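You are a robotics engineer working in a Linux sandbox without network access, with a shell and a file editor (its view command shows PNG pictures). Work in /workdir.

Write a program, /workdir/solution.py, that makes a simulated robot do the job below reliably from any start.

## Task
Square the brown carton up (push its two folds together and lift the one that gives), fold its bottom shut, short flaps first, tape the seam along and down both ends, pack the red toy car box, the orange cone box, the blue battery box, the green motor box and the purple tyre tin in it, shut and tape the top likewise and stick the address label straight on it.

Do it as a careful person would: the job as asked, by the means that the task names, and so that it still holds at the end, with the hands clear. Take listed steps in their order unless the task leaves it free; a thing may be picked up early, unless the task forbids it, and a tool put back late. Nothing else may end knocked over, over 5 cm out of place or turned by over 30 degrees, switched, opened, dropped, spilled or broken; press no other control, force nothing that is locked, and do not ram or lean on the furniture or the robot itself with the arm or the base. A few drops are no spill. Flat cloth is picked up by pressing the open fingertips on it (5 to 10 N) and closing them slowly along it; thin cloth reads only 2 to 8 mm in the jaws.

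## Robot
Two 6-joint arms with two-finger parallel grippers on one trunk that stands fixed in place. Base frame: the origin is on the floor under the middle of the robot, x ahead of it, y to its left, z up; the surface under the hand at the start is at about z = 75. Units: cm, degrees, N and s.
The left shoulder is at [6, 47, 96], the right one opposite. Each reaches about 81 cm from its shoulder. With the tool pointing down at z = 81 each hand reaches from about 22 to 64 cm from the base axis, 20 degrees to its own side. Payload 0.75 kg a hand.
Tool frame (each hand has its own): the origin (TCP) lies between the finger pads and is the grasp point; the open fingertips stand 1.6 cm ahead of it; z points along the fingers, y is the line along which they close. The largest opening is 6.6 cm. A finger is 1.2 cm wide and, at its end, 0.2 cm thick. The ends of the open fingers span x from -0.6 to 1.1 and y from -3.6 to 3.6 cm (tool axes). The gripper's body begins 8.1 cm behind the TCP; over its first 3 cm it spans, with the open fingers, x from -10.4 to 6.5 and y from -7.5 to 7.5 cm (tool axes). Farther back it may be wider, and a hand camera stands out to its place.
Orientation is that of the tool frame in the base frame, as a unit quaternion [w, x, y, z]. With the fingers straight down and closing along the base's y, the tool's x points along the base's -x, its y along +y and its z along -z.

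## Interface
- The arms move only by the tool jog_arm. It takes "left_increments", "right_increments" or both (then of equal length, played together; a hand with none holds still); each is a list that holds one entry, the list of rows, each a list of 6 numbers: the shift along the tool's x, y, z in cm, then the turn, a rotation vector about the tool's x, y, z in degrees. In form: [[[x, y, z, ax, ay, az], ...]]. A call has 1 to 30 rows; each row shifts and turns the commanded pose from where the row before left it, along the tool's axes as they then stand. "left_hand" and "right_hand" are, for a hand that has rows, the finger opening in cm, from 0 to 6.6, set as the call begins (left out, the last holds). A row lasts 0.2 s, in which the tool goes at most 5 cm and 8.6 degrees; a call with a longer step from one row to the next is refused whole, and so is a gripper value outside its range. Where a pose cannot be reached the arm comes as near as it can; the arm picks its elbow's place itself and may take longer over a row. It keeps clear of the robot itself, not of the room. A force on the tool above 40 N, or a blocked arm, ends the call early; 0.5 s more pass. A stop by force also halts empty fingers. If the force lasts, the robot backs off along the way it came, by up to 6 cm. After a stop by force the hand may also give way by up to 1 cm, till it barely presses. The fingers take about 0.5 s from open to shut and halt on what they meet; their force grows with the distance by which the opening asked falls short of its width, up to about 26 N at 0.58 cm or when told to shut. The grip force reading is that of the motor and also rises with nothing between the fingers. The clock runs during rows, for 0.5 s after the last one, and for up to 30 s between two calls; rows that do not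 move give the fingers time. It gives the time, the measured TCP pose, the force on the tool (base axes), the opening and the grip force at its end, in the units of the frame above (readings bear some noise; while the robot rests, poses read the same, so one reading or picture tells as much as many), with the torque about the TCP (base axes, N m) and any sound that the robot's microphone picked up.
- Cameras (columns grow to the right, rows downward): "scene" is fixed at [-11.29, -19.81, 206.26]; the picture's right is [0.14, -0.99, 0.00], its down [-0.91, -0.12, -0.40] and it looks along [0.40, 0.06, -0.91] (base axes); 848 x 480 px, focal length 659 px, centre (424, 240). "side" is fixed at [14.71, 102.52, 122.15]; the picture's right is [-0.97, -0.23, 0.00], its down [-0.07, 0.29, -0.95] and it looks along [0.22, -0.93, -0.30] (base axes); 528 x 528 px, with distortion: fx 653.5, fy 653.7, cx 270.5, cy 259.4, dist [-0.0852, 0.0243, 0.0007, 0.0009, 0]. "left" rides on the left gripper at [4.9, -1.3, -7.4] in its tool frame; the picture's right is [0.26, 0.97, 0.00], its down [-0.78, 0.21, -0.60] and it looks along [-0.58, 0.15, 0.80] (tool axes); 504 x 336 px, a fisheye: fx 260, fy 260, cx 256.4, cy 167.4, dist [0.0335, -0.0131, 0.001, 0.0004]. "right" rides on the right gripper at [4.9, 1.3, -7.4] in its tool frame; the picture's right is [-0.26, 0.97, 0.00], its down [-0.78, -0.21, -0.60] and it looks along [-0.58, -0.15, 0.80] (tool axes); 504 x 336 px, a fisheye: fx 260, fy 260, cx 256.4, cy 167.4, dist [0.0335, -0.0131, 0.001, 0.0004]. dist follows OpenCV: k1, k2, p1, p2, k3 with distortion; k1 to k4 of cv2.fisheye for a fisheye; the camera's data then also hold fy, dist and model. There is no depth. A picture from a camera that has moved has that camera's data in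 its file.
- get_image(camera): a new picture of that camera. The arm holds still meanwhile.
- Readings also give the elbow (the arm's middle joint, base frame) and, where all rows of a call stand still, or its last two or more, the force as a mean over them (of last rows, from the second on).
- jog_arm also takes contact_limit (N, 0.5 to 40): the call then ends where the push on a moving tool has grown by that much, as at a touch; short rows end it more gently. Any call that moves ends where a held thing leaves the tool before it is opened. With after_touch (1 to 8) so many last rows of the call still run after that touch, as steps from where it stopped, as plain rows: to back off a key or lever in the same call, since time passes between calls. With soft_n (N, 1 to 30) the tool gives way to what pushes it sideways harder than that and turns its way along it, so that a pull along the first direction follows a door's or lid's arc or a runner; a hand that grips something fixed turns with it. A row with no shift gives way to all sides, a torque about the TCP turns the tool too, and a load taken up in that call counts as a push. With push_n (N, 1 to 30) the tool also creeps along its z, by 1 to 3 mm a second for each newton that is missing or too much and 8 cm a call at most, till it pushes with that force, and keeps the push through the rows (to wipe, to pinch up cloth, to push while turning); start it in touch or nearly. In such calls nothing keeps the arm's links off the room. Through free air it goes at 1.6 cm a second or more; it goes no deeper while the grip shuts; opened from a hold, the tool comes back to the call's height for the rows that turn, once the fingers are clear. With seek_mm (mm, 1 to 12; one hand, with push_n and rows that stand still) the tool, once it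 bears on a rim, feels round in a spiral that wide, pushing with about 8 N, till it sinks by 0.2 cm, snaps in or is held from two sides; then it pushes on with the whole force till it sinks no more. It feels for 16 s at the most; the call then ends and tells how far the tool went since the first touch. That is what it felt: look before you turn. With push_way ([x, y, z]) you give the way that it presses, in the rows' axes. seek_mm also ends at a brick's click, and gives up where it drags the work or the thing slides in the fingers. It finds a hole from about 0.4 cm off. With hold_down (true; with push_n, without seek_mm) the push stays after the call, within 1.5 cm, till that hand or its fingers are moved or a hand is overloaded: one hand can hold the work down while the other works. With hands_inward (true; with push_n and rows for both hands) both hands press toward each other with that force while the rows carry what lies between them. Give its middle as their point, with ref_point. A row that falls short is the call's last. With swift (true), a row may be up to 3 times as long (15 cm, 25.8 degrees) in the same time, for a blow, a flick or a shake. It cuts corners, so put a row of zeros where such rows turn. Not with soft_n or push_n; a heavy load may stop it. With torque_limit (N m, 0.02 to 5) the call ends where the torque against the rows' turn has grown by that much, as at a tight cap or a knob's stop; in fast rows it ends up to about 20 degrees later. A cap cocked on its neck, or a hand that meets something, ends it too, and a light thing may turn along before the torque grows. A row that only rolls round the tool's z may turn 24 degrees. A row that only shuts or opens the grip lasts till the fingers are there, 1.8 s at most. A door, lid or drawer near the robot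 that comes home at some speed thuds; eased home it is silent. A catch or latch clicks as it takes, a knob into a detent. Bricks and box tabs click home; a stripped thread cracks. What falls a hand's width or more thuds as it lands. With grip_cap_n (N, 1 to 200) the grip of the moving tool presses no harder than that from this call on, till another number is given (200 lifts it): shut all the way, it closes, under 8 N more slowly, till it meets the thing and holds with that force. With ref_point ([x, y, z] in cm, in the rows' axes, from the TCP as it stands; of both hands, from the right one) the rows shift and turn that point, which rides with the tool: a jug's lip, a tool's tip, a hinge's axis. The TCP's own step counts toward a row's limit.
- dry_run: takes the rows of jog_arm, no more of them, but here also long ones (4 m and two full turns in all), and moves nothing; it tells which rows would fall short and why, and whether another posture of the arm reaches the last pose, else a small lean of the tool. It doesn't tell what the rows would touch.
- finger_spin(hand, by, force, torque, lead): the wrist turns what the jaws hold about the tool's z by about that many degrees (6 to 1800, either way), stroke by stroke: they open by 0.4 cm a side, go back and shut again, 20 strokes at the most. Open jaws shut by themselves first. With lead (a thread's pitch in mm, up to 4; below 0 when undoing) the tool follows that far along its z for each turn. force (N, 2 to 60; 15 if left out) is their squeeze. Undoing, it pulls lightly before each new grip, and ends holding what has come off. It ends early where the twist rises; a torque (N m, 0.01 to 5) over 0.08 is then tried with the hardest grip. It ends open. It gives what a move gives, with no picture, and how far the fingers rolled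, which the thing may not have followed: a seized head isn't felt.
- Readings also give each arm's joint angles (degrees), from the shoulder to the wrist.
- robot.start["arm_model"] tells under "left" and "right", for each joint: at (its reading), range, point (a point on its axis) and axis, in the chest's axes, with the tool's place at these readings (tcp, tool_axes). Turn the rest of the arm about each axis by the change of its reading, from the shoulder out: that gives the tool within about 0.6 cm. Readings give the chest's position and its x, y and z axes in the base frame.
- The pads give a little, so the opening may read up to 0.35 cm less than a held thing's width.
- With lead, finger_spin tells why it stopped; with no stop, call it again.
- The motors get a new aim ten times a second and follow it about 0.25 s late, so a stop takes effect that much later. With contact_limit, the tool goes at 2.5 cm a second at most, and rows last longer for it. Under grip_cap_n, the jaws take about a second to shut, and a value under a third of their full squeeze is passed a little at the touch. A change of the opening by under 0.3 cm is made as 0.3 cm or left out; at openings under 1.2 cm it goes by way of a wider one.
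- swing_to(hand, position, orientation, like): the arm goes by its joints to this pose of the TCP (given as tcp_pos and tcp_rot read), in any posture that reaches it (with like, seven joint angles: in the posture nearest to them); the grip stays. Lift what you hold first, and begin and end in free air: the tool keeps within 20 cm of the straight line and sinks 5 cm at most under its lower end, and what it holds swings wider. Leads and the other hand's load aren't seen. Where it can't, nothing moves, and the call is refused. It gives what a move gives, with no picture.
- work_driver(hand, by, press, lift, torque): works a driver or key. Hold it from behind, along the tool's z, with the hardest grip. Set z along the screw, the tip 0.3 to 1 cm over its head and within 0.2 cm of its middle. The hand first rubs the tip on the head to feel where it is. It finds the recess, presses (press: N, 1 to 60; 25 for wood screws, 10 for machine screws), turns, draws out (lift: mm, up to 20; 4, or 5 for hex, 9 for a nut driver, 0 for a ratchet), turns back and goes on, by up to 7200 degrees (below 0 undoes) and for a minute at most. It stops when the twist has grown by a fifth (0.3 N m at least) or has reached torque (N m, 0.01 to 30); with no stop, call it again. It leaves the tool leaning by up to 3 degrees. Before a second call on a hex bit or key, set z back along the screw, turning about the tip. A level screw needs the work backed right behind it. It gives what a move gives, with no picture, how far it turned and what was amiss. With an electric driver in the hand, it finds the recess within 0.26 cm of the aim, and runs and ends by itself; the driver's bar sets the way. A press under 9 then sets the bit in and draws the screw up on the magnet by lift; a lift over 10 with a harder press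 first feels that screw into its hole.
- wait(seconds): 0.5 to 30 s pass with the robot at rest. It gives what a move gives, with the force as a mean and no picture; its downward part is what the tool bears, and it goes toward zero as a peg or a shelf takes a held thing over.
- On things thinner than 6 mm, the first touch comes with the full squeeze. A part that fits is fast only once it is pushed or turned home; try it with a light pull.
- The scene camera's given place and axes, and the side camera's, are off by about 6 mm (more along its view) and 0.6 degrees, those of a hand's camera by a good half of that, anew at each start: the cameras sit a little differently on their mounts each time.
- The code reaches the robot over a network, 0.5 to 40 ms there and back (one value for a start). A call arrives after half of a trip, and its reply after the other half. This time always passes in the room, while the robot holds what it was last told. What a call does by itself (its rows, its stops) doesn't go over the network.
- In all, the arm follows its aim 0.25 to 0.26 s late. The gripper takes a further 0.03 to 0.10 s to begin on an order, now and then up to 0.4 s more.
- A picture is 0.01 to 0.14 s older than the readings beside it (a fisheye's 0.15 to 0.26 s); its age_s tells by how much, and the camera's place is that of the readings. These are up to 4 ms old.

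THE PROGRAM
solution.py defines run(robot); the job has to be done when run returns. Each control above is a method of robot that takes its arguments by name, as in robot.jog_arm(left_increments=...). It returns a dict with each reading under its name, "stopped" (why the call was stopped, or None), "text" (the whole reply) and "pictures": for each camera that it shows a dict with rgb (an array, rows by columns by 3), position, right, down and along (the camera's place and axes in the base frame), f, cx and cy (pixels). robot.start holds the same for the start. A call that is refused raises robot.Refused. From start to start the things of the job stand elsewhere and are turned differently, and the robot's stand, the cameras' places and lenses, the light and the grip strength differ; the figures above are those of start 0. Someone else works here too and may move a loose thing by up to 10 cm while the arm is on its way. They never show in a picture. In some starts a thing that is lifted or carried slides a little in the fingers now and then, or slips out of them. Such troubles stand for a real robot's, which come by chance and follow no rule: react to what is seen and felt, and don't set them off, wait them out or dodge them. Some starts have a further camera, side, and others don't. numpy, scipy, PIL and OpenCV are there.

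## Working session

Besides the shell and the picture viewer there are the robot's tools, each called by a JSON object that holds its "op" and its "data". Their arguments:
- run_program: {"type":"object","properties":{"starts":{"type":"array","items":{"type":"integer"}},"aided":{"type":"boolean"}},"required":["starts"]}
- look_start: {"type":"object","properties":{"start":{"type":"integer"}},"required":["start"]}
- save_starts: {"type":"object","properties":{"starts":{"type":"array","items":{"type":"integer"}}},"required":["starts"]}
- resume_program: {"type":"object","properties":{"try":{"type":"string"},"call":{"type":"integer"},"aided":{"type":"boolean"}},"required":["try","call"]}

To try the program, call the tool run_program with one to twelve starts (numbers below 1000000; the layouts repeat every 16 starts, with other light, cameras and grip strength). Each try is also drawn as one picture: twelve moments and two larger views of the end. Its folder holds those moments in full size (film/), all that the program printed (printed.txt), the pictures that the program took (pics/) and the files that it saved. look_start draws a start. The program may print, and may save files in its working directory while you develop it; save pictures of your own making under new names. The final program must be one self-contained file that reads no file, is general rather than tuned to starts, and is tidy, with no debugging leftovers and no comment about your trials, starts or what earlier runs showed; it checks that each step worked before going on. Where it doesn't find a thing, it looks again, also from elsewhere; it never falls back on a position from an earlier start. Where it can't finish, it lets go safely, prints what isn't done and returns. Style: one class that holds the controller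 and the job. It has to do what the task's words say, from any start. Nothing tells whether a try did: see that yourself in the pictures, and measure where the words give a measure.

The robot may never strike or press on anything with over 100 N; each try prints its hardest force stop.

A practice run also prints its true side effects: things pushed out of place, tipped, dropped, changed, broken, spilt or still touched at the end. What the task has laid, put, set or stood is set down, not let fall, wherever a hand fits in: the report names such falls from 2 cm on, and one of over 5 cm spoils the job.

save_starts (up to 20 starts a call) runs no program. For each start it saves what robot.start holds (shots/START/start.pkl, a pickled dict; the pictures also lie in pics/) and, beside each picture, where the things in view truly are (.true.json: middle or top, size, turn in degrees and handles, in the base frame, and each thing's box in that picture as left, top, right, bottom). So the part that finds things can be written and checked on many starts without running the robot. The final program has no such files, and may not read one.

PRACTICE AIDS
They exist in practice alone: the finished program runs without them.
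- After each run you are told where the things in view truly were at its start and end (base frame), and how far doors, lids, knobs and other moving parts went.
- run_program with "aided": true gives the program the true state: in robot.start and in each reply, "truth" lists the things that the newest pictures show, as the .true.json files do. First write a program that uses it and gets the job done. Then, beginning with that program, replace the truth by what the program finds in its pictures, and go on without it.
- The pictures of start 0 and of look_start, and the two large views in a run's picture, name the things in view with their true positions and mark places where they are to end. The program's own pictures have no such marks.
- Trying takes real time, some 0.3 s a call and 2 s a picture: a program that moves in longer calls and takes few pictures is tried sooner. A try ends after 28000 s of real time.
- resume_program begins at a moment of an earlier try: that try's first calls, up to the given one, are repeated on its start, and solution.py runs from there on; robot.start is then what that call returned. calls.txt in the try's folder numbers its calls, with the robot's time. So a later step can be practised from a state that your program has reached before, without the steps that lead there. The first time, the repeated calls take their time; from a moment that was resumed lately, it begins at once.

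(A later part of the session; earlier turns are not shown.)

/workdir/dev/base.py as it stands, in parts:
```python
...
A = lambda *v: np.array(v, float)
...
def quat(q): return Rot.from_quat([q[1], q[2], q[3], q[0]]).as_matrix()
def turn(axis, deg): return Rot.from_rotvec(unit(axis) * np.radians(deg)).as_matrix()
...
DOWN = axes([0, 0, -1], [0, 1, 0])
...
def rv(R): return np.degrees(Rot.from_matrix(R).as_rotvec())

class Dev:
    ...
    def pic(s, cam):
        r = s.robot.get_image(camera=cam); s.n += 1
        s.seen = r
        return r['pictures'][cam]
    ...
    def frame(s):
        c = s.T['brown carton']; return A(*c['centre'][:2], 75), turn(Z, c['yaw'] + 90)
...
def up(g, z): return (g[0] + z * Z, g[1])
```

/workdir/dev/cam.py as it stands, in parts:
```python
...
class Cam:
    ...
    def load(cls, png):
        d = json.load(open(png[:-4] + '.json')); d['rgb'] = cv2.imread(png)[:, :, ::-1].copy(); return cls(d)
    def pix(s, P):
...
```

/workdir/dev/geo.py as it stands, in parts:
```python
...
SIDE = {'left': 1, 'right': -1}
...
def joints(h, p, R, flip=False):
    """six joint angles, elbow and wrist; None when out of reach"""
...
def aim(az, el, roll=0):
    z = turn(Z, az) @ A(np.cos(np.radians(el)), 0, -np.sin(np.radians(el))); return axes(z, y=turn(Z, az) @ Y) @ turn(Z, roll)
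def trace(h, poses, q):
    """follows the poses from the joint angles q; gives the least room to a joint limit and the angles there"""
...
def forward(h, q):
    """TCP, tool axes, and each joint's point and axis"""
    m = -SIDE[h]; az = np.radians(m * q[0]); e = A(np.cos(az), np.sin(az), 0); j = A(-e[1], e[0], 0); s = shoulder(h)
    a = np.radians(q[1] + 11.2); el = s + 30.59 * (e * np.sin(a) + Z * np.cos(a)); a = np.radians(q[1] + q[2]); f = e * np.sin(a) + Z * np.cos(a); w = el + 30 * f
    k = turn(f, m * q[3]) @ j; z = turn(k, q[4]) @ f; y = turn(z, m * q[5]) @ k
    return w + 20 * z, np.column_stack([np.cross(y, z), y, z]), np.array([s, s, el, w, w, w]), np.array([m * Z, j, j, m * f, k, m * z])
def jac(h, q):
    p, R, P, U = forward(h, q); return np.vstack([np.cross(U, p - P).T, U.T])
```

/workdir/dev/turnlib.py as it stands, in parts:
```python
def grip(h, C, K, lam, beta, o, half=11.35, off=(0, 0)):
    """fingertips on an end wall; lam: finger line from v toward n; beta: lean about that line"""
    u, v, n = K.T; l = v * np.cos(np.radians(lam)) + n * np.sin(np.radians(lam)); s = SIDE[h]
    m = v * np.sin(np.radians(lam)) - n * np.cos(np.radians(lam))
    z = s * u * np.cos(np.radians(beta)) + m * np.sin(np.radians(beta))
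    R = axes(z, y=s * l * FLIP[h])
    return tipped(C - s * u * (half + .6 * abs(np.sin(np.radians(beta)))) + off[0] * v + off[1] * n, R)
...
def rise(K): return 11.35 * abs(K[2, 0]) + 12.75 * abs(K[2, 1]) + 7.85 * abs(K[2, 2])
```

```bash
cd /workdir && cat > /tmp/t.py <<'E'
exec(open('/workdir/dev/view.py').read())
from scipy.optimize import least_squares
D=pickle.load(open('runs/024_start11/id.pkl','rb')); S=pickle.load(open('shots/11/start.pkl','rb'))
im=np.full((4*260,6*260,3),255,'uint8')
def grav(h,q):
    p,R,P,U=forward(h,q); parts=[((P[1]+P[2])/2,.9,2),((P[2]+P[3])/2,.8,3),(p-10*R[:,2],.9,6)]
    return np.array([sum(np.cross(c-P[j],A(0,0,-9.81*m))@U[j] for c,m,k in parts if j<k)/100 for j in range(6)])
for hi,h in enumerate(SIDE):
    Qm=np.array([a[h] for a,b in D]); Q=np.array([np.delete(b[h+'_joint angles'],2) for a,b in D])
    p0=np.array(S[h+'_tcp_pos']); R0=quat(S[h+'_tcp_rot']); F=[forward(h,q)[:2] for q in Qm]; G=np.array([grav(h,q) for q in Q])
    def cmd(x):
        T=Rot.from_rotvec(np.radians(x[3:6])).as_matrix(); return np.array([joints(h,p0+x[:3]+T@(p-p0),T@R)[0] for p,R in F])
    def model(x):
        Qc=cmd(x); q=Qc[0].copy(); out=[]
        for qc,g in zip(Qc,G):
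            mid=qc+x[12:18]*g; w=x[6:12]+x[18:24]*np.abs(g); q=np.clip(q,mid-w,mid+w); out.append(q)
        return np.array(out),Qc
    r=least_squares(lambda x:np.r_[(model(x)[0]-Q)[1:].ravel(),x[12:24]*.05],np.r_[np.zeros(6),np.ones(6)*.3,np.zeros(12)],loss='soft_l1',f_scale=.2); x=r.x
    print(h,'off',x[:6],'DOWN would be',rv(DOWN@R0.T),'\n fr',x[6:12],'sag',x[12:18],'load fr',x[18:24],'\n res',(model(x)[0]-Q).std(0),'G',np.abs(G).max(0))
    Qc=model(x)[1]; E=Q-Qc; dQ=np.diff(Qc,axis=0,prepend=Qc[:1])
    W=np.array([np.r_[b[h+'_force'],np.array(b[h+'_torque'])*100] for a,b in D]); T=np.array([jac(h,q).T@w/100 for q,w in zip(Q,W)])
    for j in range(6):
        for r,(x,xs) in enumerate(((np.clip(dQ[:,j],-6,6),20),(G[:,j]/(1e-9+np.abs(G[:,j]).max()),120))):
            o=np.array([j*260+130,(hi*2+r)*260+130]); cv2.line(im,(o[0]-120,o[1]),(o[0]+120,o[1]),(200,200,200)); cv2.line(im,(o[0],o[1]-120),(o[0],o[1]+120),(200,200,200))
            for k in (-1,1): cv2.line(im,(o[0]-120,o[1]+k*60),(o[0]+120,o[1]+k*60),(230,230,200))
            for a,b,s in zip(x,E[:,j],dQ[:,j]): cv2.circle(im,(int(o[0]+a*xs),int(o[1]-b*60)),2,(200,0,0) if s>0 else (0,0,200),-1)
    # force reading as a function of joint errors
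    J=np.array([jac(h,q) for q in Q])
    for name,M in (('pos-only',[np.linalg.pinv(j[:3]).T for j in J]),('full',[np.linalg.inv(j).T[:3] for j in J])):
        Am=np.vstack([m*e*100 for m,e in zip(M,E)]); b=W[:,:3].ravel(); k=np.linalg.lstsq(Am,b,rcond=None)[0]; print(name,'kp Nm/deg',k,'res',(Am@k-b).std(),b.std())
cv2.imwrite('v/a.png',im)
E
time python3 /tmp/t.py
```

```text
left off [ 0.06  0.05  0.69 -0.48 -0.89  0.07] DOWN would be [-0.23 -0.46  0.11] 
 fr [0.14 0.61 0.27 0.16 0.26 0.24] sag [-0.    0.2   0.13  0.54  0.25 -0.  ] load fr [0.   0.07 0.03 0.08 0.11 0.  ] 
 res [0.2  0.18 0.27 0.31 0.22 0.35] G [0.   6.19 4.53 0.87 0.64 0.  ]
pos-only kp Nm/deg [ 0.11  0.93  1.34 -0.53  0.2   0.  ] res 2.4188576590537636 3.2007493008646053
full kp Nm/deg [ 0.24  0.87  0.9   0.07  0.06 -0.22] res 1.910295292371367 3.2007493008646053
right off [-0.07 -0.07  1.2   1.34 -0.51 -0.11] DOWN would be [ 0.8  -0.34 -0.11] 
 fr [0.14 0.62 0.59 0.11 0.22 0.19] sag [0.   0.19 0.09 0.42 0.25 0.  ] load fr [-0.    0.05 -0.03  0.21 -0.04  0.  ] 
 res [0.17 0.23 0.22 0.28 0.23 0.27] G [0.   6.02 4.63 0.81 0.85 0.  ]
pos-only kp Nm/deg [0.4  0.98 2.18 0.11 0.43 0.  ] res 2.3091908528775833 3.4837861847725313
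full kp Nm/deg [ 0.09  0.98  1.2  -0.06  0.06 -0.13] res 2.079382629519773 3.4837861847725313
real	0m7.284s
user	0m9.145s
sys	0m0.110s
```

View /workdir/v/a.png

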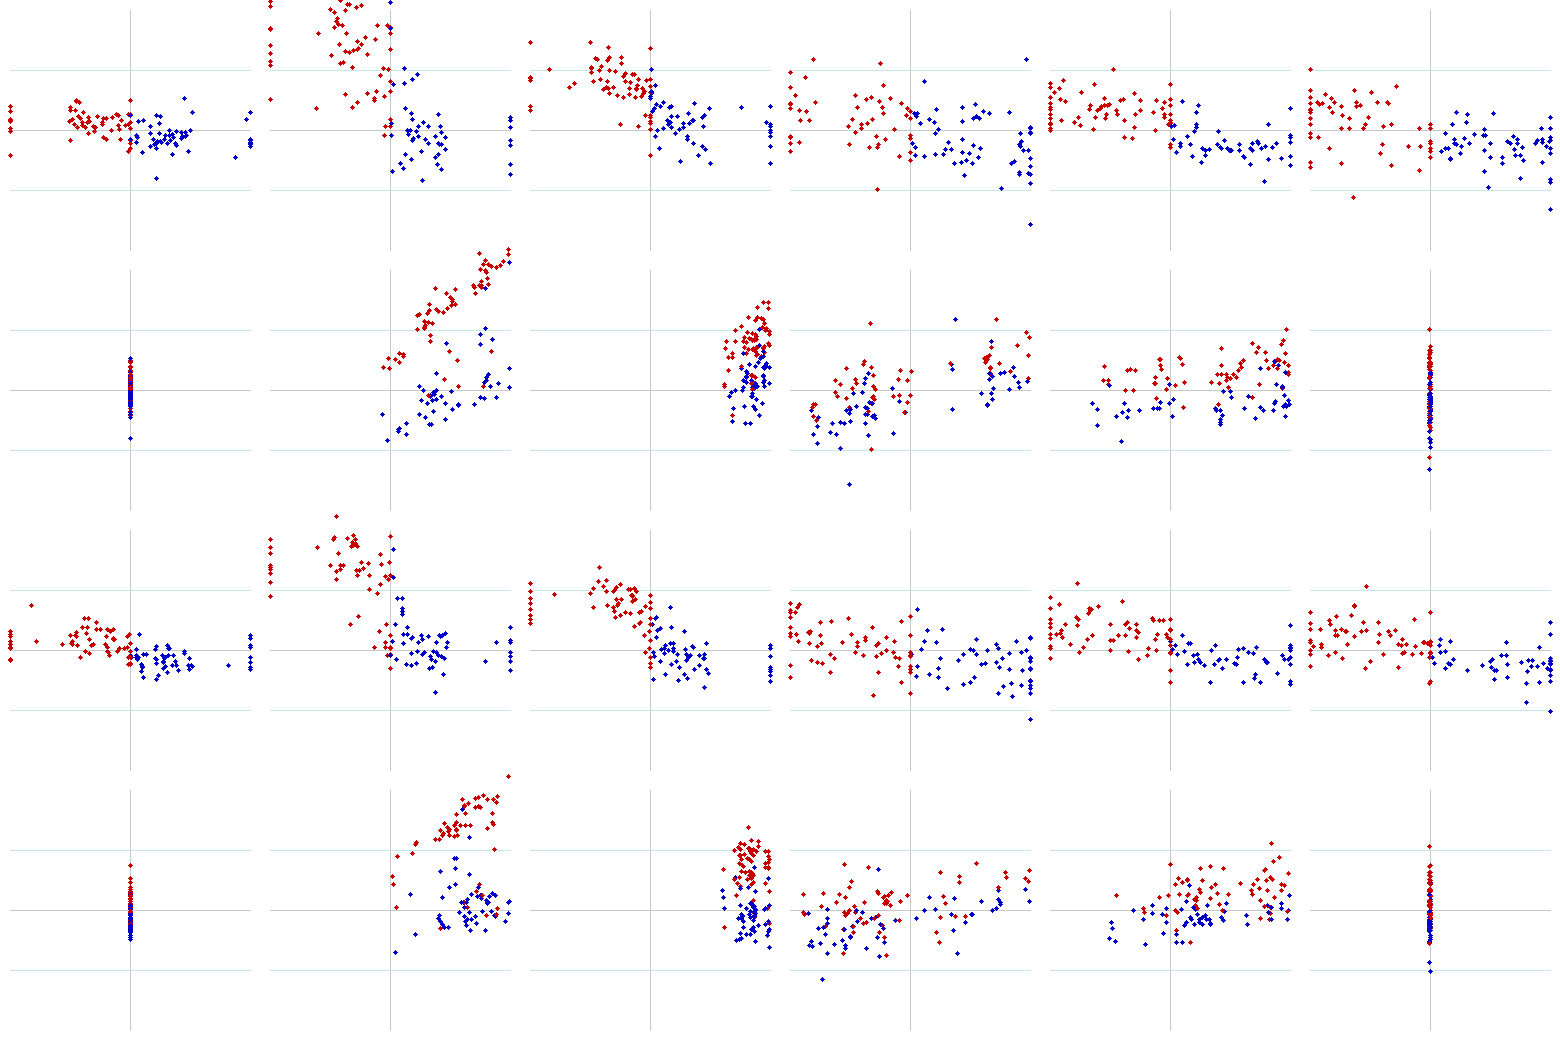

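```bash
cd /workdir && cat >> /tmp/t.py <<'E'
    res=(model(r_x)[0]-Q)
    print('autocorr',[np.round([np.corrcoef(res[:-k,j],res[k:,j])[0,1] for j in range(6)],2) for k in (1,3,6,15)])
    cart=np.array([j@np.radians(e) for j,e in zip(J,res)]); cart[:,3:]=np.degrees(cart[:,3:]); print('cart res',cart.std(0),'step',np.diff(cart,axis=0).std(0))
    print(np.c_[dQ,res,cart][30:52].round(1))
E
sed -i 's/f_scale=.2); x=r.x/f_scale=.2); x=r.x; r_x=x/' /tmp/t.py; python3 /tmp/t.py | grep -v -e kp -e '^ fr' | tail -56
```

```text
  File "/tmp/t.py", line 32
    res=(model(r_x)[0]-Q)
IndentationError: unexpected indent
```

```bash
cd /workdir && sed -i "/^cv2.imwrite/d" /tmp/t.py; python3 /tmp/t.py | grep -v -e kp -e '^ fr' | cut -c1-170 | head -30
```

```text
left off [ 0.06  0.05  0.69 -0.48 -0.89  0.07] DOWN would be [-0.23 -0.46  0.11] 
 res [0.2  0.18 0.27 0.31 0.22 0.35] G [0.   6.19 4.53 0.87 0.64 0.  ]
autocorr [array([0.33, 0.67, 0.45, 0.  , 0.21, 0.07]), array([ 0.13,  0.5 ,  0.24, -0.05,  0.13, -0.01]), array([-0.01,  0.36,  0.2 , -0.26, -0.  , -0.14]), array([-0.16,
cart res [0.09 0.08 0.13 0.19 0.21 0.16] step [0.09 0.1  0.14 0.25 0.28 0.23]
[[  7.5  -3.6  -5.   33.1 -15.1   2.2   0.1   0.2  -0.1   0.1  -0.1  -0.2   0.   -0.2  -0.1   0.2   0.1  -0.2]
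 [ -2.4  -0.6  -2.2   0.7   0.9  -4.4   0.1   0.    0.2  -0.7  -0.1   0.8  -0.   -0.    0.   -0.2  -0.4   0.1]
 [ -2.1   2.5  -2.1   3.2  -2.3  -1.7   0.2   0.2  -0.5   0.3   0.5  -0.5  -0.   -0.    0.    0.    0.3   0.2]
 [ -1.3   2.8  -1.4   2.6   5.6   3.2   0.3   0.1  -0.3   0.3   0.3  -0.5  -0.1  -0.2  -0.    0.2   0.2  -0.1]
 [  2.3   2.4   2.4  -4.8  -1.5  -0.5   0.1  -0.2   0.6  -0.6  -0.1   0.9  -0.1  -0.   -0.1  -0.3  -0.3  -0. ]
 [-19.7 -20.1 -11.3   5.8 -11.2  61.1   0.6  -0.1   0.4  -1.2   0.4   1.1   0.   -0.1  -0.2  -0.3   0.    0.1]
 [ -2.7  -1.1  -1.5   3.3  -1.8  -5.   -0.2  -0.2   0.6  -0.4  -0.1   0.5   0.    0.1  -0.2   0.    0.    0.2]
 [  2.6   1.4  -0.6  -0.4  -0.3   4.5  -0.1  -0.4   0.7  -0.1   0.    0.6  -0.1   0.1  -0.2  -0.3   0.1  -0.1]
 [ -0.5   1.1  -1.    1.3   2.7  -4.4   0.1  -0.2   0.   -0.4   0.    0.2  -0.2   0.1   0.1  -0.1  -0.3   0.1]
 [ -2.    1.9  -1.2   1.8  -1.7  -3.5   0.   -0.1  -0.1   0.3   0.2  -0.2  -0.1   0.1   0.   -0.2   0.1  -0.1]
 [ -2.5  22.3  -7.2   0.3  34.5 -42.7  -0.   -0.1   0.4  -0.1  -0.1   0.3   0.    0.   -0.1   0.    0.    0.1]
 [ -1.6  -2.8   1.7   5.5  -3.3  -4.   -0.1  -0.    0.    0.3   0.1   0.1   0.    0.   -0.1  -0.3   0.1  -0.1]
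 [  2.3   2.5   2.6   1.    0.1  -5.5   0.1   0.   -0.1  -0.1   0.4  -0.2  -0.1   0.   -0.    0.1   0.2   0.2]
 [  1.6  -2.   -1.8  -2.6   1.3   4.    0.1  -0.1   0.1   0.2  -0.2  -0.   -0.   -0.1   0.   -0.   -0.1  -0.3]
 [ -1.7   0.   -2.4   0.2   3.5   6.    0.1   0.2  -0.2   0.1   0.1  -0.1   0.1  -0.1  -0.1  -0.    0.1  -0.1]
 [ -3.  -13.3   9.3  71.4  24.5 -34.2   0.3   0.    0.1  -0.3  -0.5   0.3   0.1  -0.1   0.   -0.2  -0.3   0.2]
 [ -1.2   1.3  -2.8  -5.5  -5.5   4.4  -0.    0.1  -0.   -0.2  -0.1  -0.1   0.1   0.1  -0.1   0.2   0.    0.1]
 [ -1.3  -0.7  -2.   -5.    4.4   4.4  -0.1   0.1   0.2   0.    0.   -0.    0.1   0.   -0.2   0.1   0.3   0. ]
 [ -2.7  -2.2   1.5   2.6  -3.8   3.9  -0.4  -0.2   0.6   0.2  -0.3  -0.    0.    0.1  -0.1  -0.1   0.1   0.2]
 [  0.    0.    0.    0.    0.    0.   -0.4  -0.2   0.5   0.2  -0.3  -0.    0.    0.1  -0.1  -0.1  -0.    0.2]
 [  0.    0.    0.    0.    0.    0.   -0.4  -0.2   0.5   0.2  -0.3  -0.    0.    0.1  -0.1  -0.1  -0.    0.2]
 [  0.3   0.7   0.5  -5.2   1.4   3.    0.1  -0.1   0.3  -0.1  -0.6  -0.    0.1  -0.    0.    0.   -0.4   0. ]]
right off [-0.07 -0.07  1.2   1.34 -0.51 -0.11] DOWN would be [ 0.8  -0.34 -0.11] 
 res [0.17 0.23 0.22 0.28 0.23 0.27] G [0.   6.02 4.63 0.81 0.85 0.  ]
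autocorr [array([0.46, 0.26, 0.33, 0.19, 0.22, 0.15]), array([ 0.02,  0.23,  0.18, -0.06,  0.16,  0.03]), array([-0.07,  0.04, -0.03, -0.07,  0.08,  0.05]), array([0.03, 
cart res [0.08 0.08 0.16 0.19 0.26 0.19] step [0.09 0.09 0.19 0.22 0.3  0.25]
```

```bash
cd /workdir
python3 - <<'E'
import json,glob
for s in range(16):
    for c in ('left','right'):
        t=json.load(open(f'/workdir/shots/{s}/pics/000_{c}.true.json'))
        if s==0 and c=='left': print(json.dumps(t)[:900])
        L=t if isinstance(t,list) else t.get('things',t)
        print(s,c,[a['name'].split()[0] for a in L if 'box' in a['name'] or 'tin' in a['name'] or 'label' in a['name']],end=' | ')
E
```

```text
{"time_s": 0.0, "things": [{"name": "brown carton", "centre": [42.5, -19.2, 75.2], "size": [22.0, 10.1, 0.4], "yaw": -86.0, "tilt": 0, "foot_top_z": [75.0, 75.3], "box": [19, 8, 124, 110]}, {"name": "red toy car box", "centre": [32.7, 14.3, 77.2], "size": [8.5, 4.0, 3.6], "yaw": -90.0, "tilt": 0, "foot_top_z": [75.4, 79.0], "box": [232, 18, 308, 68]}, {"name": "brown carton inside", "top": [38.1, -19.5, 82.8], "size": [20.8, 13.8], "yaw": -86.0}, {"name": "orange cone box", "centre": [40.1, 14.7, 77.0], "size": [7.0, 4.2, 3.2], "yaw": -90.0, "tilt": 0, "foot_top_z": [75.4, 78.6], "box": [227, 70, 285, 117]}, {"name": "blue battery box", "centre": [47.0, 11.5, 77.2], "size": [6.0, 3.1, 3.6], "yaw": -90.0, "tilt": 0, "foot_top_z": [75.4, 79.0], "box": [199, 111, 244, 149]}, {"name": "green motor box", "centre": [41.1, 3.5, 76.9], "size": [5.0, 3.6, 3.0], "yaw": -90.0, "tilt": 0, "foot_top_
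0 left ['red', 'orange', 'blue', 'green', 'purple', 'address'] | 0 right ['red', 'orange', 'blue', 'green', 'purple', 'address'] | 1 left ['red', 'orange', 'blue', 'green', 'purple', 'address'] | 1 right ['red', 'orange', 'blue', 'green', 'purple', 'address'] | 2 left ['red', 'orange', 'blue', 'green', 'purple', 'address', 'label'] | 2 right ['red', 'orange', 'blue', 'green', 'purple', 'address', 'label'] | 3 left ['red', 'orange', 'blue', 'green', 'purple', 'address'] | 3 right ['red', 'orange', 'blue', 'green', 'purple', 'address'] | 4 left ['red', 'orange', 'blue', 'green', 'purple', 'address'] | 4 right ['red', 'orange', 'blue', 'green', 'purple', 'address'] | 5 left ['red', 'orange', 'blue', 'green', 'purple', 'address', 'label'] | 5 right ['red', 'orange', 'blue', 'green', 'purple', 'address', 'label'] | 6 left ['red', 'orange', 'blue', 'green', 'purple', 'address'] | 6 right ['red', 'orange', 'blue', 'green', 'purple', 'address'] | 7 left ['red', 'orange', 'blue', 'green', 'purple', 'address', 'label'] | 7 right ['red', 'orange', 'blue', 'green', 'purple', 'address', 'label'] | 8 left ['red', 'orange', 'blue', 'green', 'purple', 'address'] | 8 right ['red', 'orange', 'blue', 'green', 'purple', 'address'] | 9 left ['red', 'orange', 'blue', 'green', 'purple', 'address', 'label'] | 9 right ['red', 'orange', 'blue', 'green', 'purple', 'address', 'label'] | 10 left ['red', 'orange', 'blue', 'green', 'purple', 'address'] | 10 right ['red', 'orange', 'blue', 'green', 'purple', 'address'] | 11 left ['red', 'orange', 'blue', 'green', 'purple', 'address', 'label'] | 11 right ['red', 'orange', 'blue', 'green', 'purple', 'address', 'label'] | 12 left ['red', 'orange', 'blue', 'green', 'purple', 'address'] | 12 right ['red', 'orange', 'blue', 'green', 'purple', 'address'] | 13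 left ['red', 'orange', 'blue', 'green', 'purple', 'address', 'label'] | 13 right ['red', 'orange', 'blue', 'green', 'purple', 'address', 'label'] | 14 left ['red', 'orange', 'blue', 'green', 'purple', 'address', 'label'] | 14 right ['red', 'orange', 'blue', 'green', 'purple', 'address', 'label'] | 15 left ['red', 'orange', 'blue', 'green', 'purple', 'address'] | 15 right ['red', 'orange', 'blue', 'green', 'purple', 'address'] | 
```

```bash
cd /workdir && cat > dev/fitcam.py <<'E'
exec(open('/workdir/dev/view.py').read()); exec(open('/workdir/dev/cam.py').read())
from scipy.optimize import least_squares
import copy
S8=np.array(list(itertools.product((-.5,.5),repeat=3)))
def fitcam(cam, things, names=('red toy','orange','blue b','green m','purple','address','grey order','label f')):
    H,W=cam.rgb.shape[:2]; obs=[]
    for t in things:
        if t['name'].startswith(names) and 'box' in t and t.get('tilt',0)<3:
            b=t['box']; m=np.array([b[0]>1,b[1]>1,b[2]<W-2,b[3]<H-2])
            if m.all(): obs.append(((S8*t['size'])@turn(Z,t['yaw']).T+t['centre'],np.array(b,float)))
    if len(obs)<3: return None
    def mk(x):
        c=copy.copy(cam); c.p=cam.p+x[:3]; c.R=Rot.from_rotvec(np.radians(x[3:])).as_matrix()@cam.R; return c
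    def f(x):
        c=mk(x); return np.concatenate([np.r_[c.pix(P).min(0),c.pix(P).max(0)]-b for P,b in obs]+[x[:3]*.3])
    r=least_squares(f,np.zeros(6),loss='soft_l1'); return mk(r.x),r.x,np.abs(r.fun).mean(),len(obs)
E
cat > /tmp/t.py <<'E'
exec(open('/workdir/dev/fitcam.py').read())
for s in range(16):
    S=pickle.load(open(f'shots/{s}/start.pkl','rb'))
    for c in ('left','right','scene'):
        cam=Cam.load(f'shots/{s}/pics/000_{c}.png'); r=fitcam(cam,json.load(open(f'shots/{s}/pics/000_{c}.true.json'))['things'])
        if r:
            tip=''
            if c!='scene':
                p=np.array(S[c+'_tcp_pos']); tip=r[0].p+r[0].R@cam.R.T@(p-cam.p)-p
            print(s,c,r[1],round(r[2],2),r[3],tip, np.round(S.get(c+'_joint angles',[])))
E
python3 /tmp/t.py
```

```text
0 left [ 0.73 -0.47  0.24  1.71  1.86  2.14] 0.71 6 [ 0.43 -0.07  0.13] [52. 19.  0. 67.  0. 95. 52.]
0 scene [-1.24  0.18  1.68  0.05  0.22 -0.26] 0.74 7  []
1 left [ 0.72 -0.84 -0.24  2.01 -2.62 -0.5 ] 0.67 6 [ 1.06 -0.63  0.04] [50.  4.  0. 79.  0. 98. 50.]
1 right [ -6.03  16.29  -2.74 -22.77 -15.45 -10.29] 4.51 3 [-4.95 12.84  0.04] [54. 25.  0. 69.  0. 86. 54.]
1 scene [-1.15 -0.53  0.29  0.52 -0.79 -0.11] 0.37 6  []
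2 left [-2.88 -0.63 -0.38 -0.64 -4.94 -1.78] 4.05 4 [-2.23 -0.86  0.04] [31.  4.  0. 98.  0. 79. 31.]
2 right [-3.26  0.66 -7.52  1.27 -8.59 -2.22] 8.58 3 [-2.26  0.61 -6.76] [ 64.  38.   0.  37.   0. 106.  64.]
2 scene [-0.26  0.21 -0.27  0.93 -0.58  0.18] 0.43 8  []
3 left [-1.41 -2.43  0.35  0.93 -0.62  3.47] 5.5 4 [-1.43 -2.02  0.43] [ 33.   3.   0. 101.   0.  76.  33.]
3 right [-1.84  1.3  -8.8   8.46 -7.26  1.97] 1.77 3 [-0.9   2.54 -8.24] [53. 20.  0. 69. -0. 92. 53.]
3 scene [-0.42  0.47  1.65 -0.61  0.54 -0.45] 0.54 7  []
4 left [ -8.66  -6.35  -5.09  11.81 -19.38   4.82] 3.8 4 [-6.74 -4.58 -2.67] [ 26.  -5.   0. 110.   0.  76.  26.]
4 right [-4.2   1.62 -8.03  5.09 -9.09 -4.53] 2.57 3 [-3.18  1.84 -7.31] [56. 37.  0. 47.  0. 97. 56.]
4 scene [ 1.61 -0.07  0.52 -0.19  0.53 -0.35] 0.35 7  []
5 left [ 0.14 -0.3   0.13  0.22  1.18  1.05] 1.13 7 [-0.04 -0.19  0.04] [44. 20.  0. 82. -0. 79. 43.]
5 right [-0.87  3.38 -1.35 -4.69 -3.11 -2.79] 5.78 4 [-0.56  2.55 -0.94] [51. 11.  0. 80. -0. 90. 51.]
5 scene [-0.23  0.54  2.13 -0.45  0.01 -1.06] 0.91 8  []
6 left [-1.68 -1.39 -1.72  3.69 -3.82 -2.97] 1.62 4 [-1.13 -1.19 -1.29] [39.  0.  0. 85.  0. 96. 39.]
6 scene [ 1.3   0.43 -0.46  0.27  0.14 -0.14] 0.29 6  []
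7 left [ -4.95 -13.47  -5.87  27.11 -13.66   3.93] 8.8 3 [ -3.71 -10.21  -3.08] [17.  6.  0. 94. -0. 80. 16.]
7 scene [ 4.74  1.73  3.16 -1.34  2.88 -0.25] 0.91 8  []
8 scene [-0.02  0.91  1.21  0.01  0.09 -0.25] 0.91 7  []
9 left [ 0.65 -0.18  1.68 -0.31  3.86  1.58] 1.19 8 [ 0.11 -0.09  1.37] [51. 12.  0. 82.  0. 87. 51.]
9 right [ 2.64  5.7   0.75 -6.41  3.11 -1.88] 6.21 5 [2.18 4.72 0.7 ] [61. 23.  0. 62. -0. 96. 61.]
9 scene [ 0.94 -1.19  1.23  0.88  0.44  0.75] 1.57 8  []
10 left [-0.73 -0.79 -0.91  0.54 -0.91 -3.17] 1.91 7 [-0.54 -1.   -0.82] [40.  5.  0. 94.  0. 82. 40.]
10 right [-3.52  0.35 -6.49  1.58 -9.74  2.63] 4.87 5 [-2.27  0.8  -5.58] [53. 22.  0. 63.  0. 96. 53.]
10 scene [-0.46 -0.22  0.86  0.26 -0.04 -0.36] 1.37 7  []
11 left [ -5.54 -11.13  -3.07  22.34  -9.77   5.29] 7.26 4 [-4.72 -8.14 -1.01] [ 28.  -0.   0. 103.   0.  78.  28.]
11 right [ -4.56   1.81  -8.29   5.63 -12.55  -1.6 ] 8.45 5 [-3.07  2.34 -7.17] [ 64.  38.   0.  36.   0. 107.  63.]
11 scene [-0.05  1.25  0.79 -0.82  0.81 -0.58] 0.76 8  []
12 left [ 0.36 -0.19  0.84 -0.5   1.34  0.28] 0.7 7 [ 0.18 -0.23  0.72] [50.  8.  0. 76.  0. 96. 50.]
12 right [ 1.27  4.6   1.74 -2.67  4.31 -1.54] 5.6 4 [0.66 4.12 1.47] [60. 12.  0. 74. -0. 96. 60.]
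12 scene [ 0.03  0.66  1.93 -0.59  0.32 -0.87] 1.33 7  []
13 left [ 0.78  0.54 -0.58  2.71  2.25  0.38] 2.85 6 [ 0.47  0.92 -0.7 ] [39.  3.  0. 98.  0. 80. 39.]
13 right [-3.59  1.45 -7.43  2.88 -8.01 -3.48] 2.75 5 [-2.67  1.49 -6.74] [ 60.  15.   0.  67.   0. 100.  60.]
13 scene [ 4.04 -1.45  0.67  0.19  2.24  0.22] 2.04 8  []
14 left [-1.03  3.04 -1.76 -6.04 -1.83 -1.29] 8.02 3 [-0.78  2.15 -1.69] [26. 13.  0. 83.  0. 85. 25.]
14 right [-2.16  1.1  -9.67  8.67 -7.87 -1.88] 2.25 3 [-1.2   2.02 -9.1 ] [54. 26.  0. 58. -0. 97. 54.]
14 scene [ 1.01  0.52  1.21  0.05  0.88 -0.46] 0.48 8  []
15 left [ 0.5  -0.44  0.1   1.35  2.16  0.72] 0.88 5 [ 0.2  -0.21 -0.04] [54. 28.  0. 58.  0. 95. 54.]
15 scene [ 0.14 -1.    0.36  0.67  0.3  -0.43] 1.03 7  []
```

```bash
cd /workdir && cat > dev/core.py <<'E'
# ---- lag-compensated motion ------------------------------------------------------------
RUB = A(.14, .60, .43, .14, .22, .18); RUB_LOAD = A(0, .06, 0, .1, 0, 0); SAG = A(0, .2, .11, .48, .25, 0)
def lead(h, q, way):
    p, R, P, U = forward(h, q); g = np.zeros(6)
    for c, m, k in (((P[1] + P[2]) / 2, .9, 2), ((P[2] + P[3]) / 2, .8, 3), (p - 10 * R[:, 2], .9, 6)):
        g[:k] += (np.cross(c - P[:k], -.0981 * m * Z) * U[:k]).sum(1)
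    return (RUB + RUB_LOAD * np.abs(g)) * way - SAG * g
def near(h, p, R, q):
    r = [joints(h, p, R, f) for f in (False, True)]
    if r[0] is None: return None
    return min((a[0] + 360 * np.round((q - a[0]) / 360) for a in r), key=lambda a: np.abs(a - q).sum())
def between(a, b, t):
    return a[0] + (b[0] - a[0]) * t, a[1] @ Rot.from_rotvec(Rot.from_matrix(a[1].T @ b[1]).as_rotvec() * t).as_matrix()
class Bot(Dev):
    def __init__(s, robot):
        s.robot = robot; s.last = robot.start; s.n = 0; s.log = {}
        s.way = {h: np.zeros(6) for h in SIDE}; s.aim = {h: s.pose(h) for h in SIDE}; s.qa = {h: s.q(h) for h in SIDE}; s.cmd = {}; s.mem = {}
        for h in SIDE: s.rebase(h)
        if robot.start['t'] > 0 and 'FROM' in globals():
            import glob
            st = pickle.load(open(glob.glob(f'/workdir/runs/{FROM}*/cmd.pkl')[0], 'rb'))[robot.start['t']]
            if isinstance(st, dict): s.__dict__.update(st)
            else: s.n = st[0]
    def save(s):
        import copy
        s.log[s.last['t']] = copy.deepcopy({k: getattr(s, k) for k in ('n', 'way', 'aim', 'qa', 'cmd', 'mem')}); pickle.dump(s.log, open('cmd.pkl', 'wb'))
    def rebase(s, h):
        q = s.q(h); s.cmd[h] = forward(h, q + lead(h, q, s.way[h]))[:2]; s.qa[h] = q
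    def err(s, h): return s.pose(h)[0] - s.aim[h][0]
    def report(s, h, dt=0):
        p, R = s.pose(h); q, S = s.aim[h]
        print(f"#{s.n} {h[0]} p={p.round(1)} e={(p - q).round(1)} r={rv(R @ S.T).round().astype(int)} F={np.array(s.last[h + '_force']).round().astype(int)} o={s.last[h + '_opening']:.1f} j={s.q(h).round().astype(int)}", s.last.get('sound', ''))
    def go(s, left=None, right=None, step=3.0, ang=7.0, lo=None, ro=None, quiet=True, touch='', **kw):
        ways = {h: (w if isinstance(w, list) else [w]) for h, w in (('left', left), ('right', right)) if w is not None}
        tracks = {h: [] for h in ways}; at = {h: s.aim[h] for h in ways}
        for i in range(max(len(w) for w in ways.values())):
            to = {h: w[min(i, len(w) - 1)] for h, w in ways.items()}
            n = max(max(1, int(np.ceil(max(np.linalg.norm(to[h][0] - at[h][0]) / step, np.linalg.norm(rv(to[h][1] @ at[h][1].T)) / ang) - 1e-6))) for h in ways)
            for h in ways: tracks[h] += [between(at[h], to[h], k / n) for k in range(1, n + 1)]
            at = to
        plan = {}
        for h, t in tracks.items():
            m, q = trace(h, t, s.qa[h])
            if m < 1: print('   LIMIT', h, round(m), q.round()); raise SystemExit
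            q, way, plan[h] = s.qa[h], s.way[h], []
            for pose in t:
                r = near(h, *pose, q); way = np.clip(way + (r - q) / .1, -1, 1); q = r
                plan[h].append((pose, q, way, forward(h, q + lead(h, q, way))[:2]))
        n = len(t); a = 0
        while a < n:
            rows = {h: [] for h in plan}; cur = dict(s.cmd)
            while a < n:
                k = max(int(max(np.linalg.norm(plan[h][a][3][0] - cur[h][0]) / 4.9, np.linalg.norm(rv(plan[h][a][3][1] @ cur[h][1].T)) / 8.5)) + 1 for h in plan)
                if len(rows[h]) + k > 30: break
                for h in plan:
                    p, R = first = cur[h]
                    for i in range(1, k + 1):
                        q, S = between(first, plan[h][a][3], i / k); rows[h].append([float(v) for v in np.r_[R.T @ (q - p), rv(R.T @ S)]]); p, R = q, S
                    cur[h] = (p, R)
                a += 1
            args = dict(kw)
            for h in plan:
                args[h + '_increments'] = [rows[h]]; s.aim[h], s.qa[h], s.way[h], s.cmd[h] = plan[h][a - 1]
                o = lo if h == 'left' else ro
                if o is not None: args[h + '_hand'] = o
            s.last = s.robot.jog_arm(**args); s.n += 1
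            if not quiet:
                for h in plan: s.report(h)
            if s.last['stopped']:
                if 'contact_limit' not in kw: print('   STOP', s.n, s.last['stopped'][:75])
                for h in plan: s.aim[h] = s.pose(h); s.rebase(h)
                s.save(); return False
            if any(np.linalg.norm(s.err(h)) > 7 for h in plan): print('   SHORT', s.last['text'][:300]); raise SystemExit
        for h in plan:
            if h[0] not in touch: s.rebase(h)
        s.save(); return True
    def swing(s, h, p, R, flip=False):
        q = joints(h, p, R, flip)[0]; q0 = s.q(h)
        s.last = s.robot.swing_to(hand=h, position=[float(v) for v in p], orientation=[float(v) for v in np.roll(Rot.from_matrix(R).as_quat(), 1)], like=[float(v) for v in np.insert(q, 2, 0)])
        s.n += 1; s.aim[h] = s.cmd[h] = (p, R); s.way[h] = np.sign(q - q0); s.qa[h] = s.q(h); s.save()
    def tr(s, cam='scene'):
        s.pic(cam); T = {t['name']: t for t in s.seen.get('truth', [])}
        s.T = T; c = T.get('brown carton')
        print(f'   [{s.n}]', c and (c['centre'], c.get('yaw'), c.get('tilt')), ' '.join(sorted(f"{n.split()[2][0]}{n.split()[3][0]}={t['now']:.0f}" for n, t in T.items() if 'now' in t and abs(t['now']) > 1 and n[13:] not in ('back wall', 'left wall'))), [n for n in T if 'tape' in n and 'gun' not in n] or '')
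        return T
E
cat > dev/e15.py <<'E'
FROM='020'
def run(robot):
    d = Bot(robot); d.tr('side'); c, Kz = d.frame()
    K0 = Kz @ LIE; C0 = c + A(0, -.4, 7.85); o = 3.5; lam = 50; off = (0, 2)
    G = lambda h, C, K, half, b=35: grip(h, C, K, lam, b, o, half, off)
    d.go(left=up(d.aim['left'], 10)); d.swing('left', *up(G('left', C0, K0, 17), 12))
    d.go(left=[up(G('left', C0, K0, 15), 8), up(G('left', C0, K0, 15), 4), G('left', C0, K0, 13.5)], right=[up(d.aim['right'], 3), up(G('right', C0, K0, 15), 12), G('right', C0, K0, 13.5)], lo=o, ro=o, quiet=False)
    half = 10.6
    d.go(left=G('left', C0, K0, half), right=G('right', C0, K0, half), step=.4, touch='lr', quiet=False)
    half -= (1.9 - (d.err('left') - d.err('right'))[1]) / 2; print(half)
    d.go(left=G('left', C0, K0, half), right=G('right', C0, K0, half), step=.4, touch='lr', quiet=False); d.tr('side')
    def at(r, lift):
        K = turn(Z, -4 * (1 - r / 90)) @ turn(Y, r) @ LIE; C = C0 + A(-3, -1.5, 0) * r / 90; C[2] = 75 + rise(K) + lift
        return {h: G(h, C, K, half, np.interp(r, [45, 90], [35, 25])) for h in SIDE}
    d.go(**at(0, 2), step=.6, touch='lr', quiet=False); d.tr('side')
    for r0 in (0, 45):
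        w = [at(r, 2) for r in range(r0 + 3, r0 + 46, 3)]
        d.go(left=[g['left'] for g in w], right=[g['right'] for g in w], touch='lr', quiet=False); d.tr('side')
    d.go(**at(90, -.3), step=.5, touch='lr', quiet=False); d.tr('side')
    K = turn(Y, 90) @ LIE; C = C0 + A(-3, -1.5, 0); C[2] = 87.5
    d.go(**{h: G(h, C, K, 14.5, 25) for h in SIDE}, step=.6); d.tr('side'); d.tr('scene')
E
dev/b core turnlib e15
```

```text
(no output)
```

{"op": "resume_program", "data": {"try": "runs/020_start11", "call": 59, "aided": true}}

```text
start 11: the program ran to its end; ended at 99 s after 18 calls; force stops 0; side effects: parcel back is still touched; picture: runs/025_start11/film.png
truly, at the start (base frame, cm): brown carton middle [41.1, -3.0, 75.2], turned -92.0 degrees; red toy car box middle [27.7, 29.3, 77.2], turned -90.0 degrees; brown carton inside top [36.6, -2.9, 82.8], turned -92.0 degrees; orange cone box middle [35.1, 29.7, 77.0], turned -90.0 degrees; blue battery box middle [42.0, 26.5, 77.2], turned -90.0 degrees; green motor box middle [36.1, 18.5, 76.9], turned -90.0 degrees; purple tyre tin middle [28.1, 18.1, 77.2], turned -90.0 degrees; address label middle [53.8, 17.8, 82.5], turned -86.0 degrees; grey order tray middle [34.5, 24.5, 75.6], turned -90.0 degrees; brown carton left bottom flap middle [32.7, 0.8, 75.8], turned to 0.0 degrees (shut 90.0, open 0.0); brown carton front bottom flap middle [32.2, -2.7, 75.2], turned to 0.0 degrees (shut 90.0, open 0.0); brown carton left wall middle [41.2, 0.5, 75.8], turned to 2.0 degrees (shut 90.0, open 0.0); label feeder middle [56.4, 18.0, 78.7], turned -86.0 degrees; remote control middle [56.2, 44.0, 76.3], turned -86.0 degrees; brown carton back bottom flap middle [31.8, -17.7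, 76.1], turned to 0.0 degrees (shut 90.0, open 0.0); brown carton left top flap middle [49.7, 0.2, 75.8], turned to 0.0 degrees (shut 90.0, open 0.0)
truly, at the end (base frame, cm): brown carton middle [41.0, -6.7, 77.5], turned -96.0 degrees; red toy car box middle [27.7, 29.3, 77.2], turned -90.0 degrees; brown carton inside top [36.7, -4.7, 85.0], turned -96.0 degrees; orange cone box middle [35.1, 29.8, 77.0], turned -90.0 degrees; blue battery box middle [42.0, 26.6, 77.2], turned -90.0 degrees; green motor box middle [36.1, 18.6, 76.9], turned -90.0 degrees; purple tyre tin middle [28.2, 18.1, 77.2], turned -90.0 degrees; address label middle [53.8, 17.8, 82.5], turned -86.0 degrees; brown carton right wall middle [40.0, -16.2, 87.4], turned to 88.4 degrees (shut 90.0, open 0.0); brown carton left wall middle [42.2, 5.5, 82.7], turned to 88.4 degrees (shut 90.0, open 0.0); brown carton back wall middle [41.3, -3.9, 92.6], turned to 91.6 degrees (shut 90.0, open 0.0); brown carton right top flap middle [48.5, -17.1, 87.4], turned to -0.0 degrees (shut 90.0, open 0.0); brown carton left top flap middle [50.6, 4.7, 82.7], turned to 0.0 degrees (shut 90.0, open 0.0); brown carton back top flap middle [50.1, -4.8, 92.6], turned to 0.0 degrees (shut 90.0, open 0.0); brown carton left bottom flap middle [35.3, 3.0, 83.3], turned to 58.9 degrees (shut 90.0, open 0.0); brown carton right bottom flap middle [31.6, -15.4, 87.4], turned to -0.0 degrees (shut 90.0, open 0.0)
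truly, parts that move: brown carton left bottom flap turns from 90 (shut) to 0 (open) degrees: 0 at the start, 0 to 59.2 on the way, 58.9 at the end; brown carton front bottom flap turns from 90 (shut) to 0 (open) degrees: 0 at the start, 0 to 0 on the way, 0 at the end; brown carton left wall turns from 90 (shut) to 0 (open) degrees: 2 at the start, 2 to 88.4 on the way, 88.4 at the end; brown carton back bottom flap turns from 90 (shut) to 0 (open) degrees: 0 at the start, -0.4 to 0 on the way, -0.4 at the end; brown carton left top flap turns from 90 (shut) to 0 (open) degrees: 0 at the start, 0 to 0 on the way, 0 at the end; brown carton back wall turns from 90 (shut) to 0 (open) degrees: 93.3 at the start, 91.6 to 95.4 on the way, 91.6 at the end; brown carton right wall turns from 90 (shut) to 0 (open) degrees: 86.7 at the start, 84.6 to 88.4 on the way, 88.4 at the end; brown carton right bottom flap turns from 90 (shut) to 0 (open) degrees: -0 at the start, -0 to -0 on the way, -0 at the end
   [60] ([42.4, -8.1, 75.2], -94.0, 0) lb=59 rw=87 
#63 l p=[43.   6.8 85.6] e=[ 0.1 -0.   0.3] r=[0 0 0] F=[-4  4  3] o=3.5 j=[ 38  33 114 138  41 -33] 
#63 r p=[ 40.7 -24.   86. ] e=[-0.1 -0.3  0.7] r=[0 0 0] F=[-6 -3  4] o=3.5 j=[ 16  21 140 131  56 -41] 
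#64 l p=[43.2  4.4 85.2] e=[ 0.5  0.5 -0.1] r=[0 0 1] F=[-4 10  3] o=3.5 j=[ 41  35 111 143  38 -34] 
#64 r p=[ 41.3 -21.3  84.8] e=[ 0.3 -0.5 -0.5] r=[ 0  0 -1] F=[-5 -8  3] o=3.5 j=[ 22  24 138 139  54 -43] 
10.167018109485642
#65 l p=[43.5  4.4 85. ] e=[ 0.8  1.  -0.3] r=[0 0 2] F=[-4 14  4] o=3.5 j=[ 41  35 110 144  37 -34] 
#65 r p=[ 41.5 -21.2  84.7] e=[ 0.5 -0.8 -0.6] r=[ 0  1 -2] F=[ -6 -13   3] o=3.5 j=[ 22  25 137 140  53 -43] 
   [66] ([42.0, -7.7, 75.5], -96.0, 2) lb=59 rw=87 
#67 l p=[43.6  4.5 86.6] e=[ 0.9  1.1 -0.7] r=[1 0 2] F=[ 6  4 -6] o=3.5 j=[ 41  32 111 142  35 -32] 
#67 r p=[ 41.5 -21.1  86.6] e=[ 0.4 -0.7 -0.7] r=[ 0  1 -1] F=[ 4 -6 -6] o=3.5 j=[ 22  21 138 138  51 -39] 
   [68] ([41.9, -7.8, 75.8], -97.0, 3) lb=59 rw=86 
#69 l p=[42.7  2.7 93.7] e=[ 0.  0. -0.] r=[0 0 0] F=[-6  5  0] o=3.5 j=[38 28 91 69 42 76] 
#69 r p=[ 41.8 -21.2  93.4] e=[ 0.   0.  -0.3] r=[0 0 0] F=[-7  0  0] o=3.5 j=[ 16  13 117  72  54  57] 
   [70] ([40.9, -7.0, 75.2], -96.0, 0) lb=59 rw=87 
#71 l p=[42.5  1.9 92.3] e=[ 0.8 -0.1  2.2] r=[-3 -2  1] F=[-4  5 13] o=3.4 j=[ 33  41  83  85  66 100] 
#71 r p=[ 41.7 -21.9  90. ] e=[ 0.   0.1 -0.1] r=[0 0 0] F=[-8  0  2] o=3.5 j=[ 10  32 104  72  81  86] 
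   [72] ([40.9, -7.0, 75.2], -96.0, 1) lb=59 rw=86 
#73 l p=[42.8  1.5 92.2] e=[ 1.1 -0.5  4.4] r=[-5 -3  2] F=[-4  4 22] o=3.3 j=[33 42 82 88 66 97] 
#73 r p=[ 41.8 -21.9  87.6] e=[ 0.1  0.1 -0.2] r=[0 0 0] F=[-7 -1  3] o=3.5 j=[ 10  36 104  72  80  83] 
   [74] ([40.9, -7.0, 75.3], -96.0, 2) lb=59 rw=85 
   [76] ([41.0, -6.7, 77.5], -96.0, 12) lb=59 rw=88 
   [77] ([41.0, -6.7, 77.5], -96.0, 12) lb=59 rw=88
```

```bash
cd /workdir && dev/m 3 520 side/1:7/150,130,450,430
```

```text
/workdir/runs/025_start11 6 (1040, 1560, 3)
```

View /workdir/v/a.png

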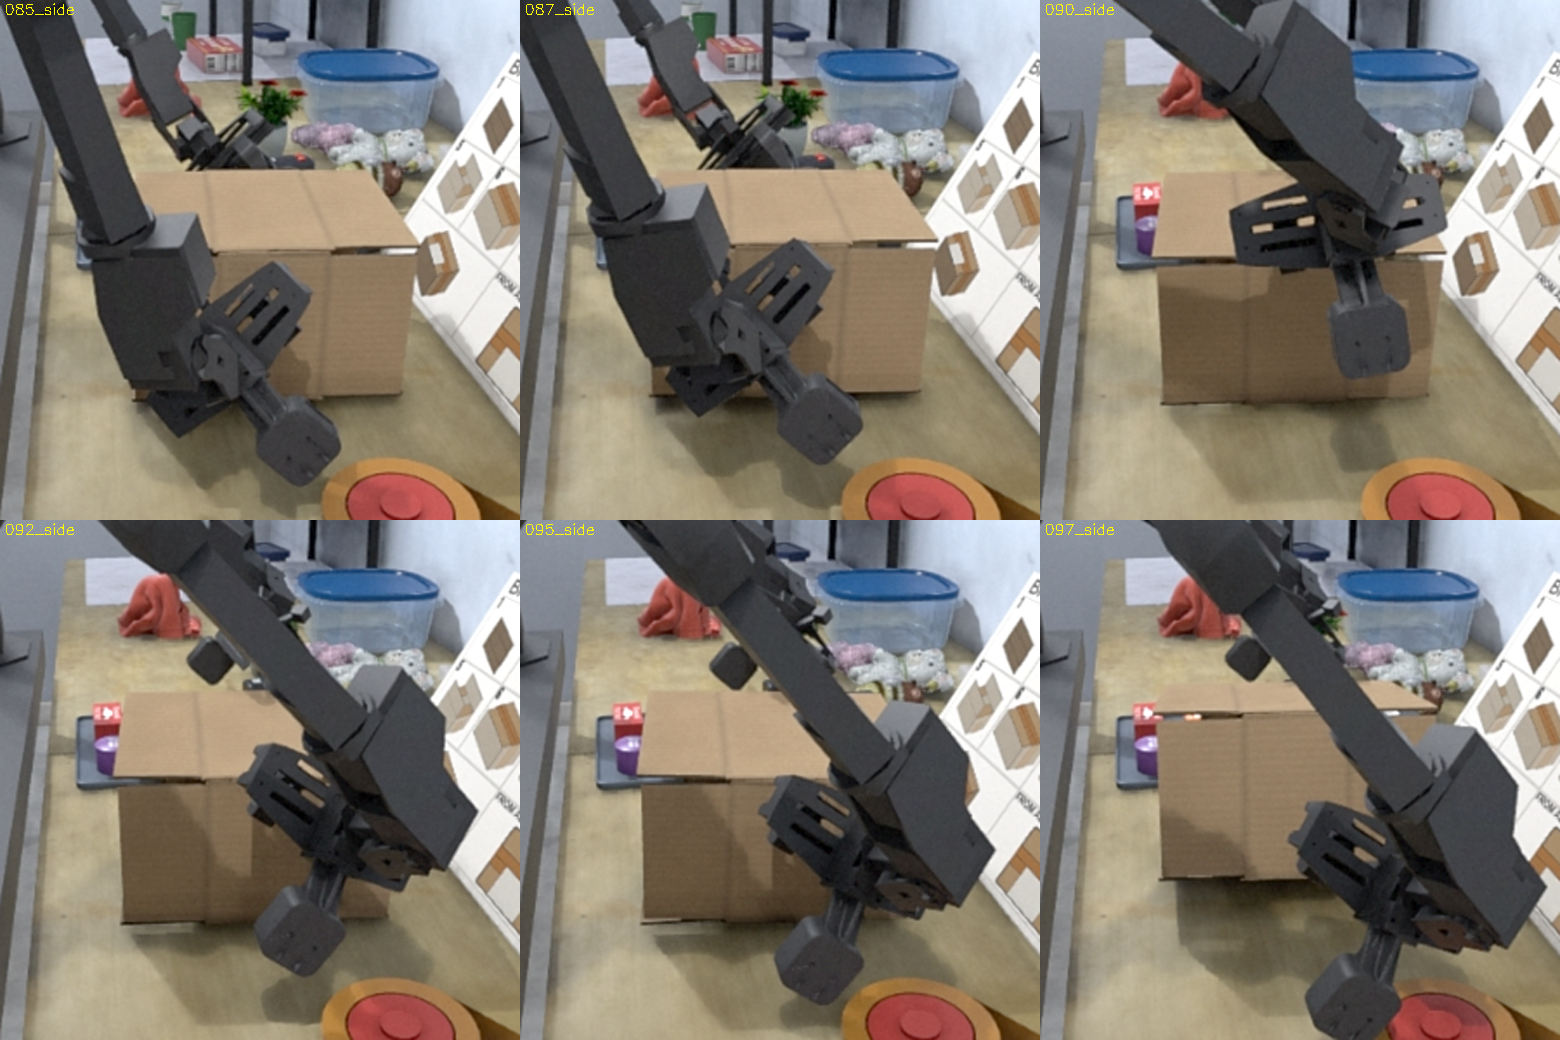

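```bash
cd /workdir && cat > dev/e16.py <<'E'
FROM='025'
def run(robot):
    d = Bot(robot); d.tr('side'); d.pic('left'); d.pic('right')
    for i in range(5):
        d.go(left=up(d.aim['left'], 1), right=up(d.aim['right'], 1), step=.3, touch='lr', quiet=False); d.tr('side'); d.pic('left'); d.pic('right')
E
dev/b core turnlib e16
```

```text
(no output)
```

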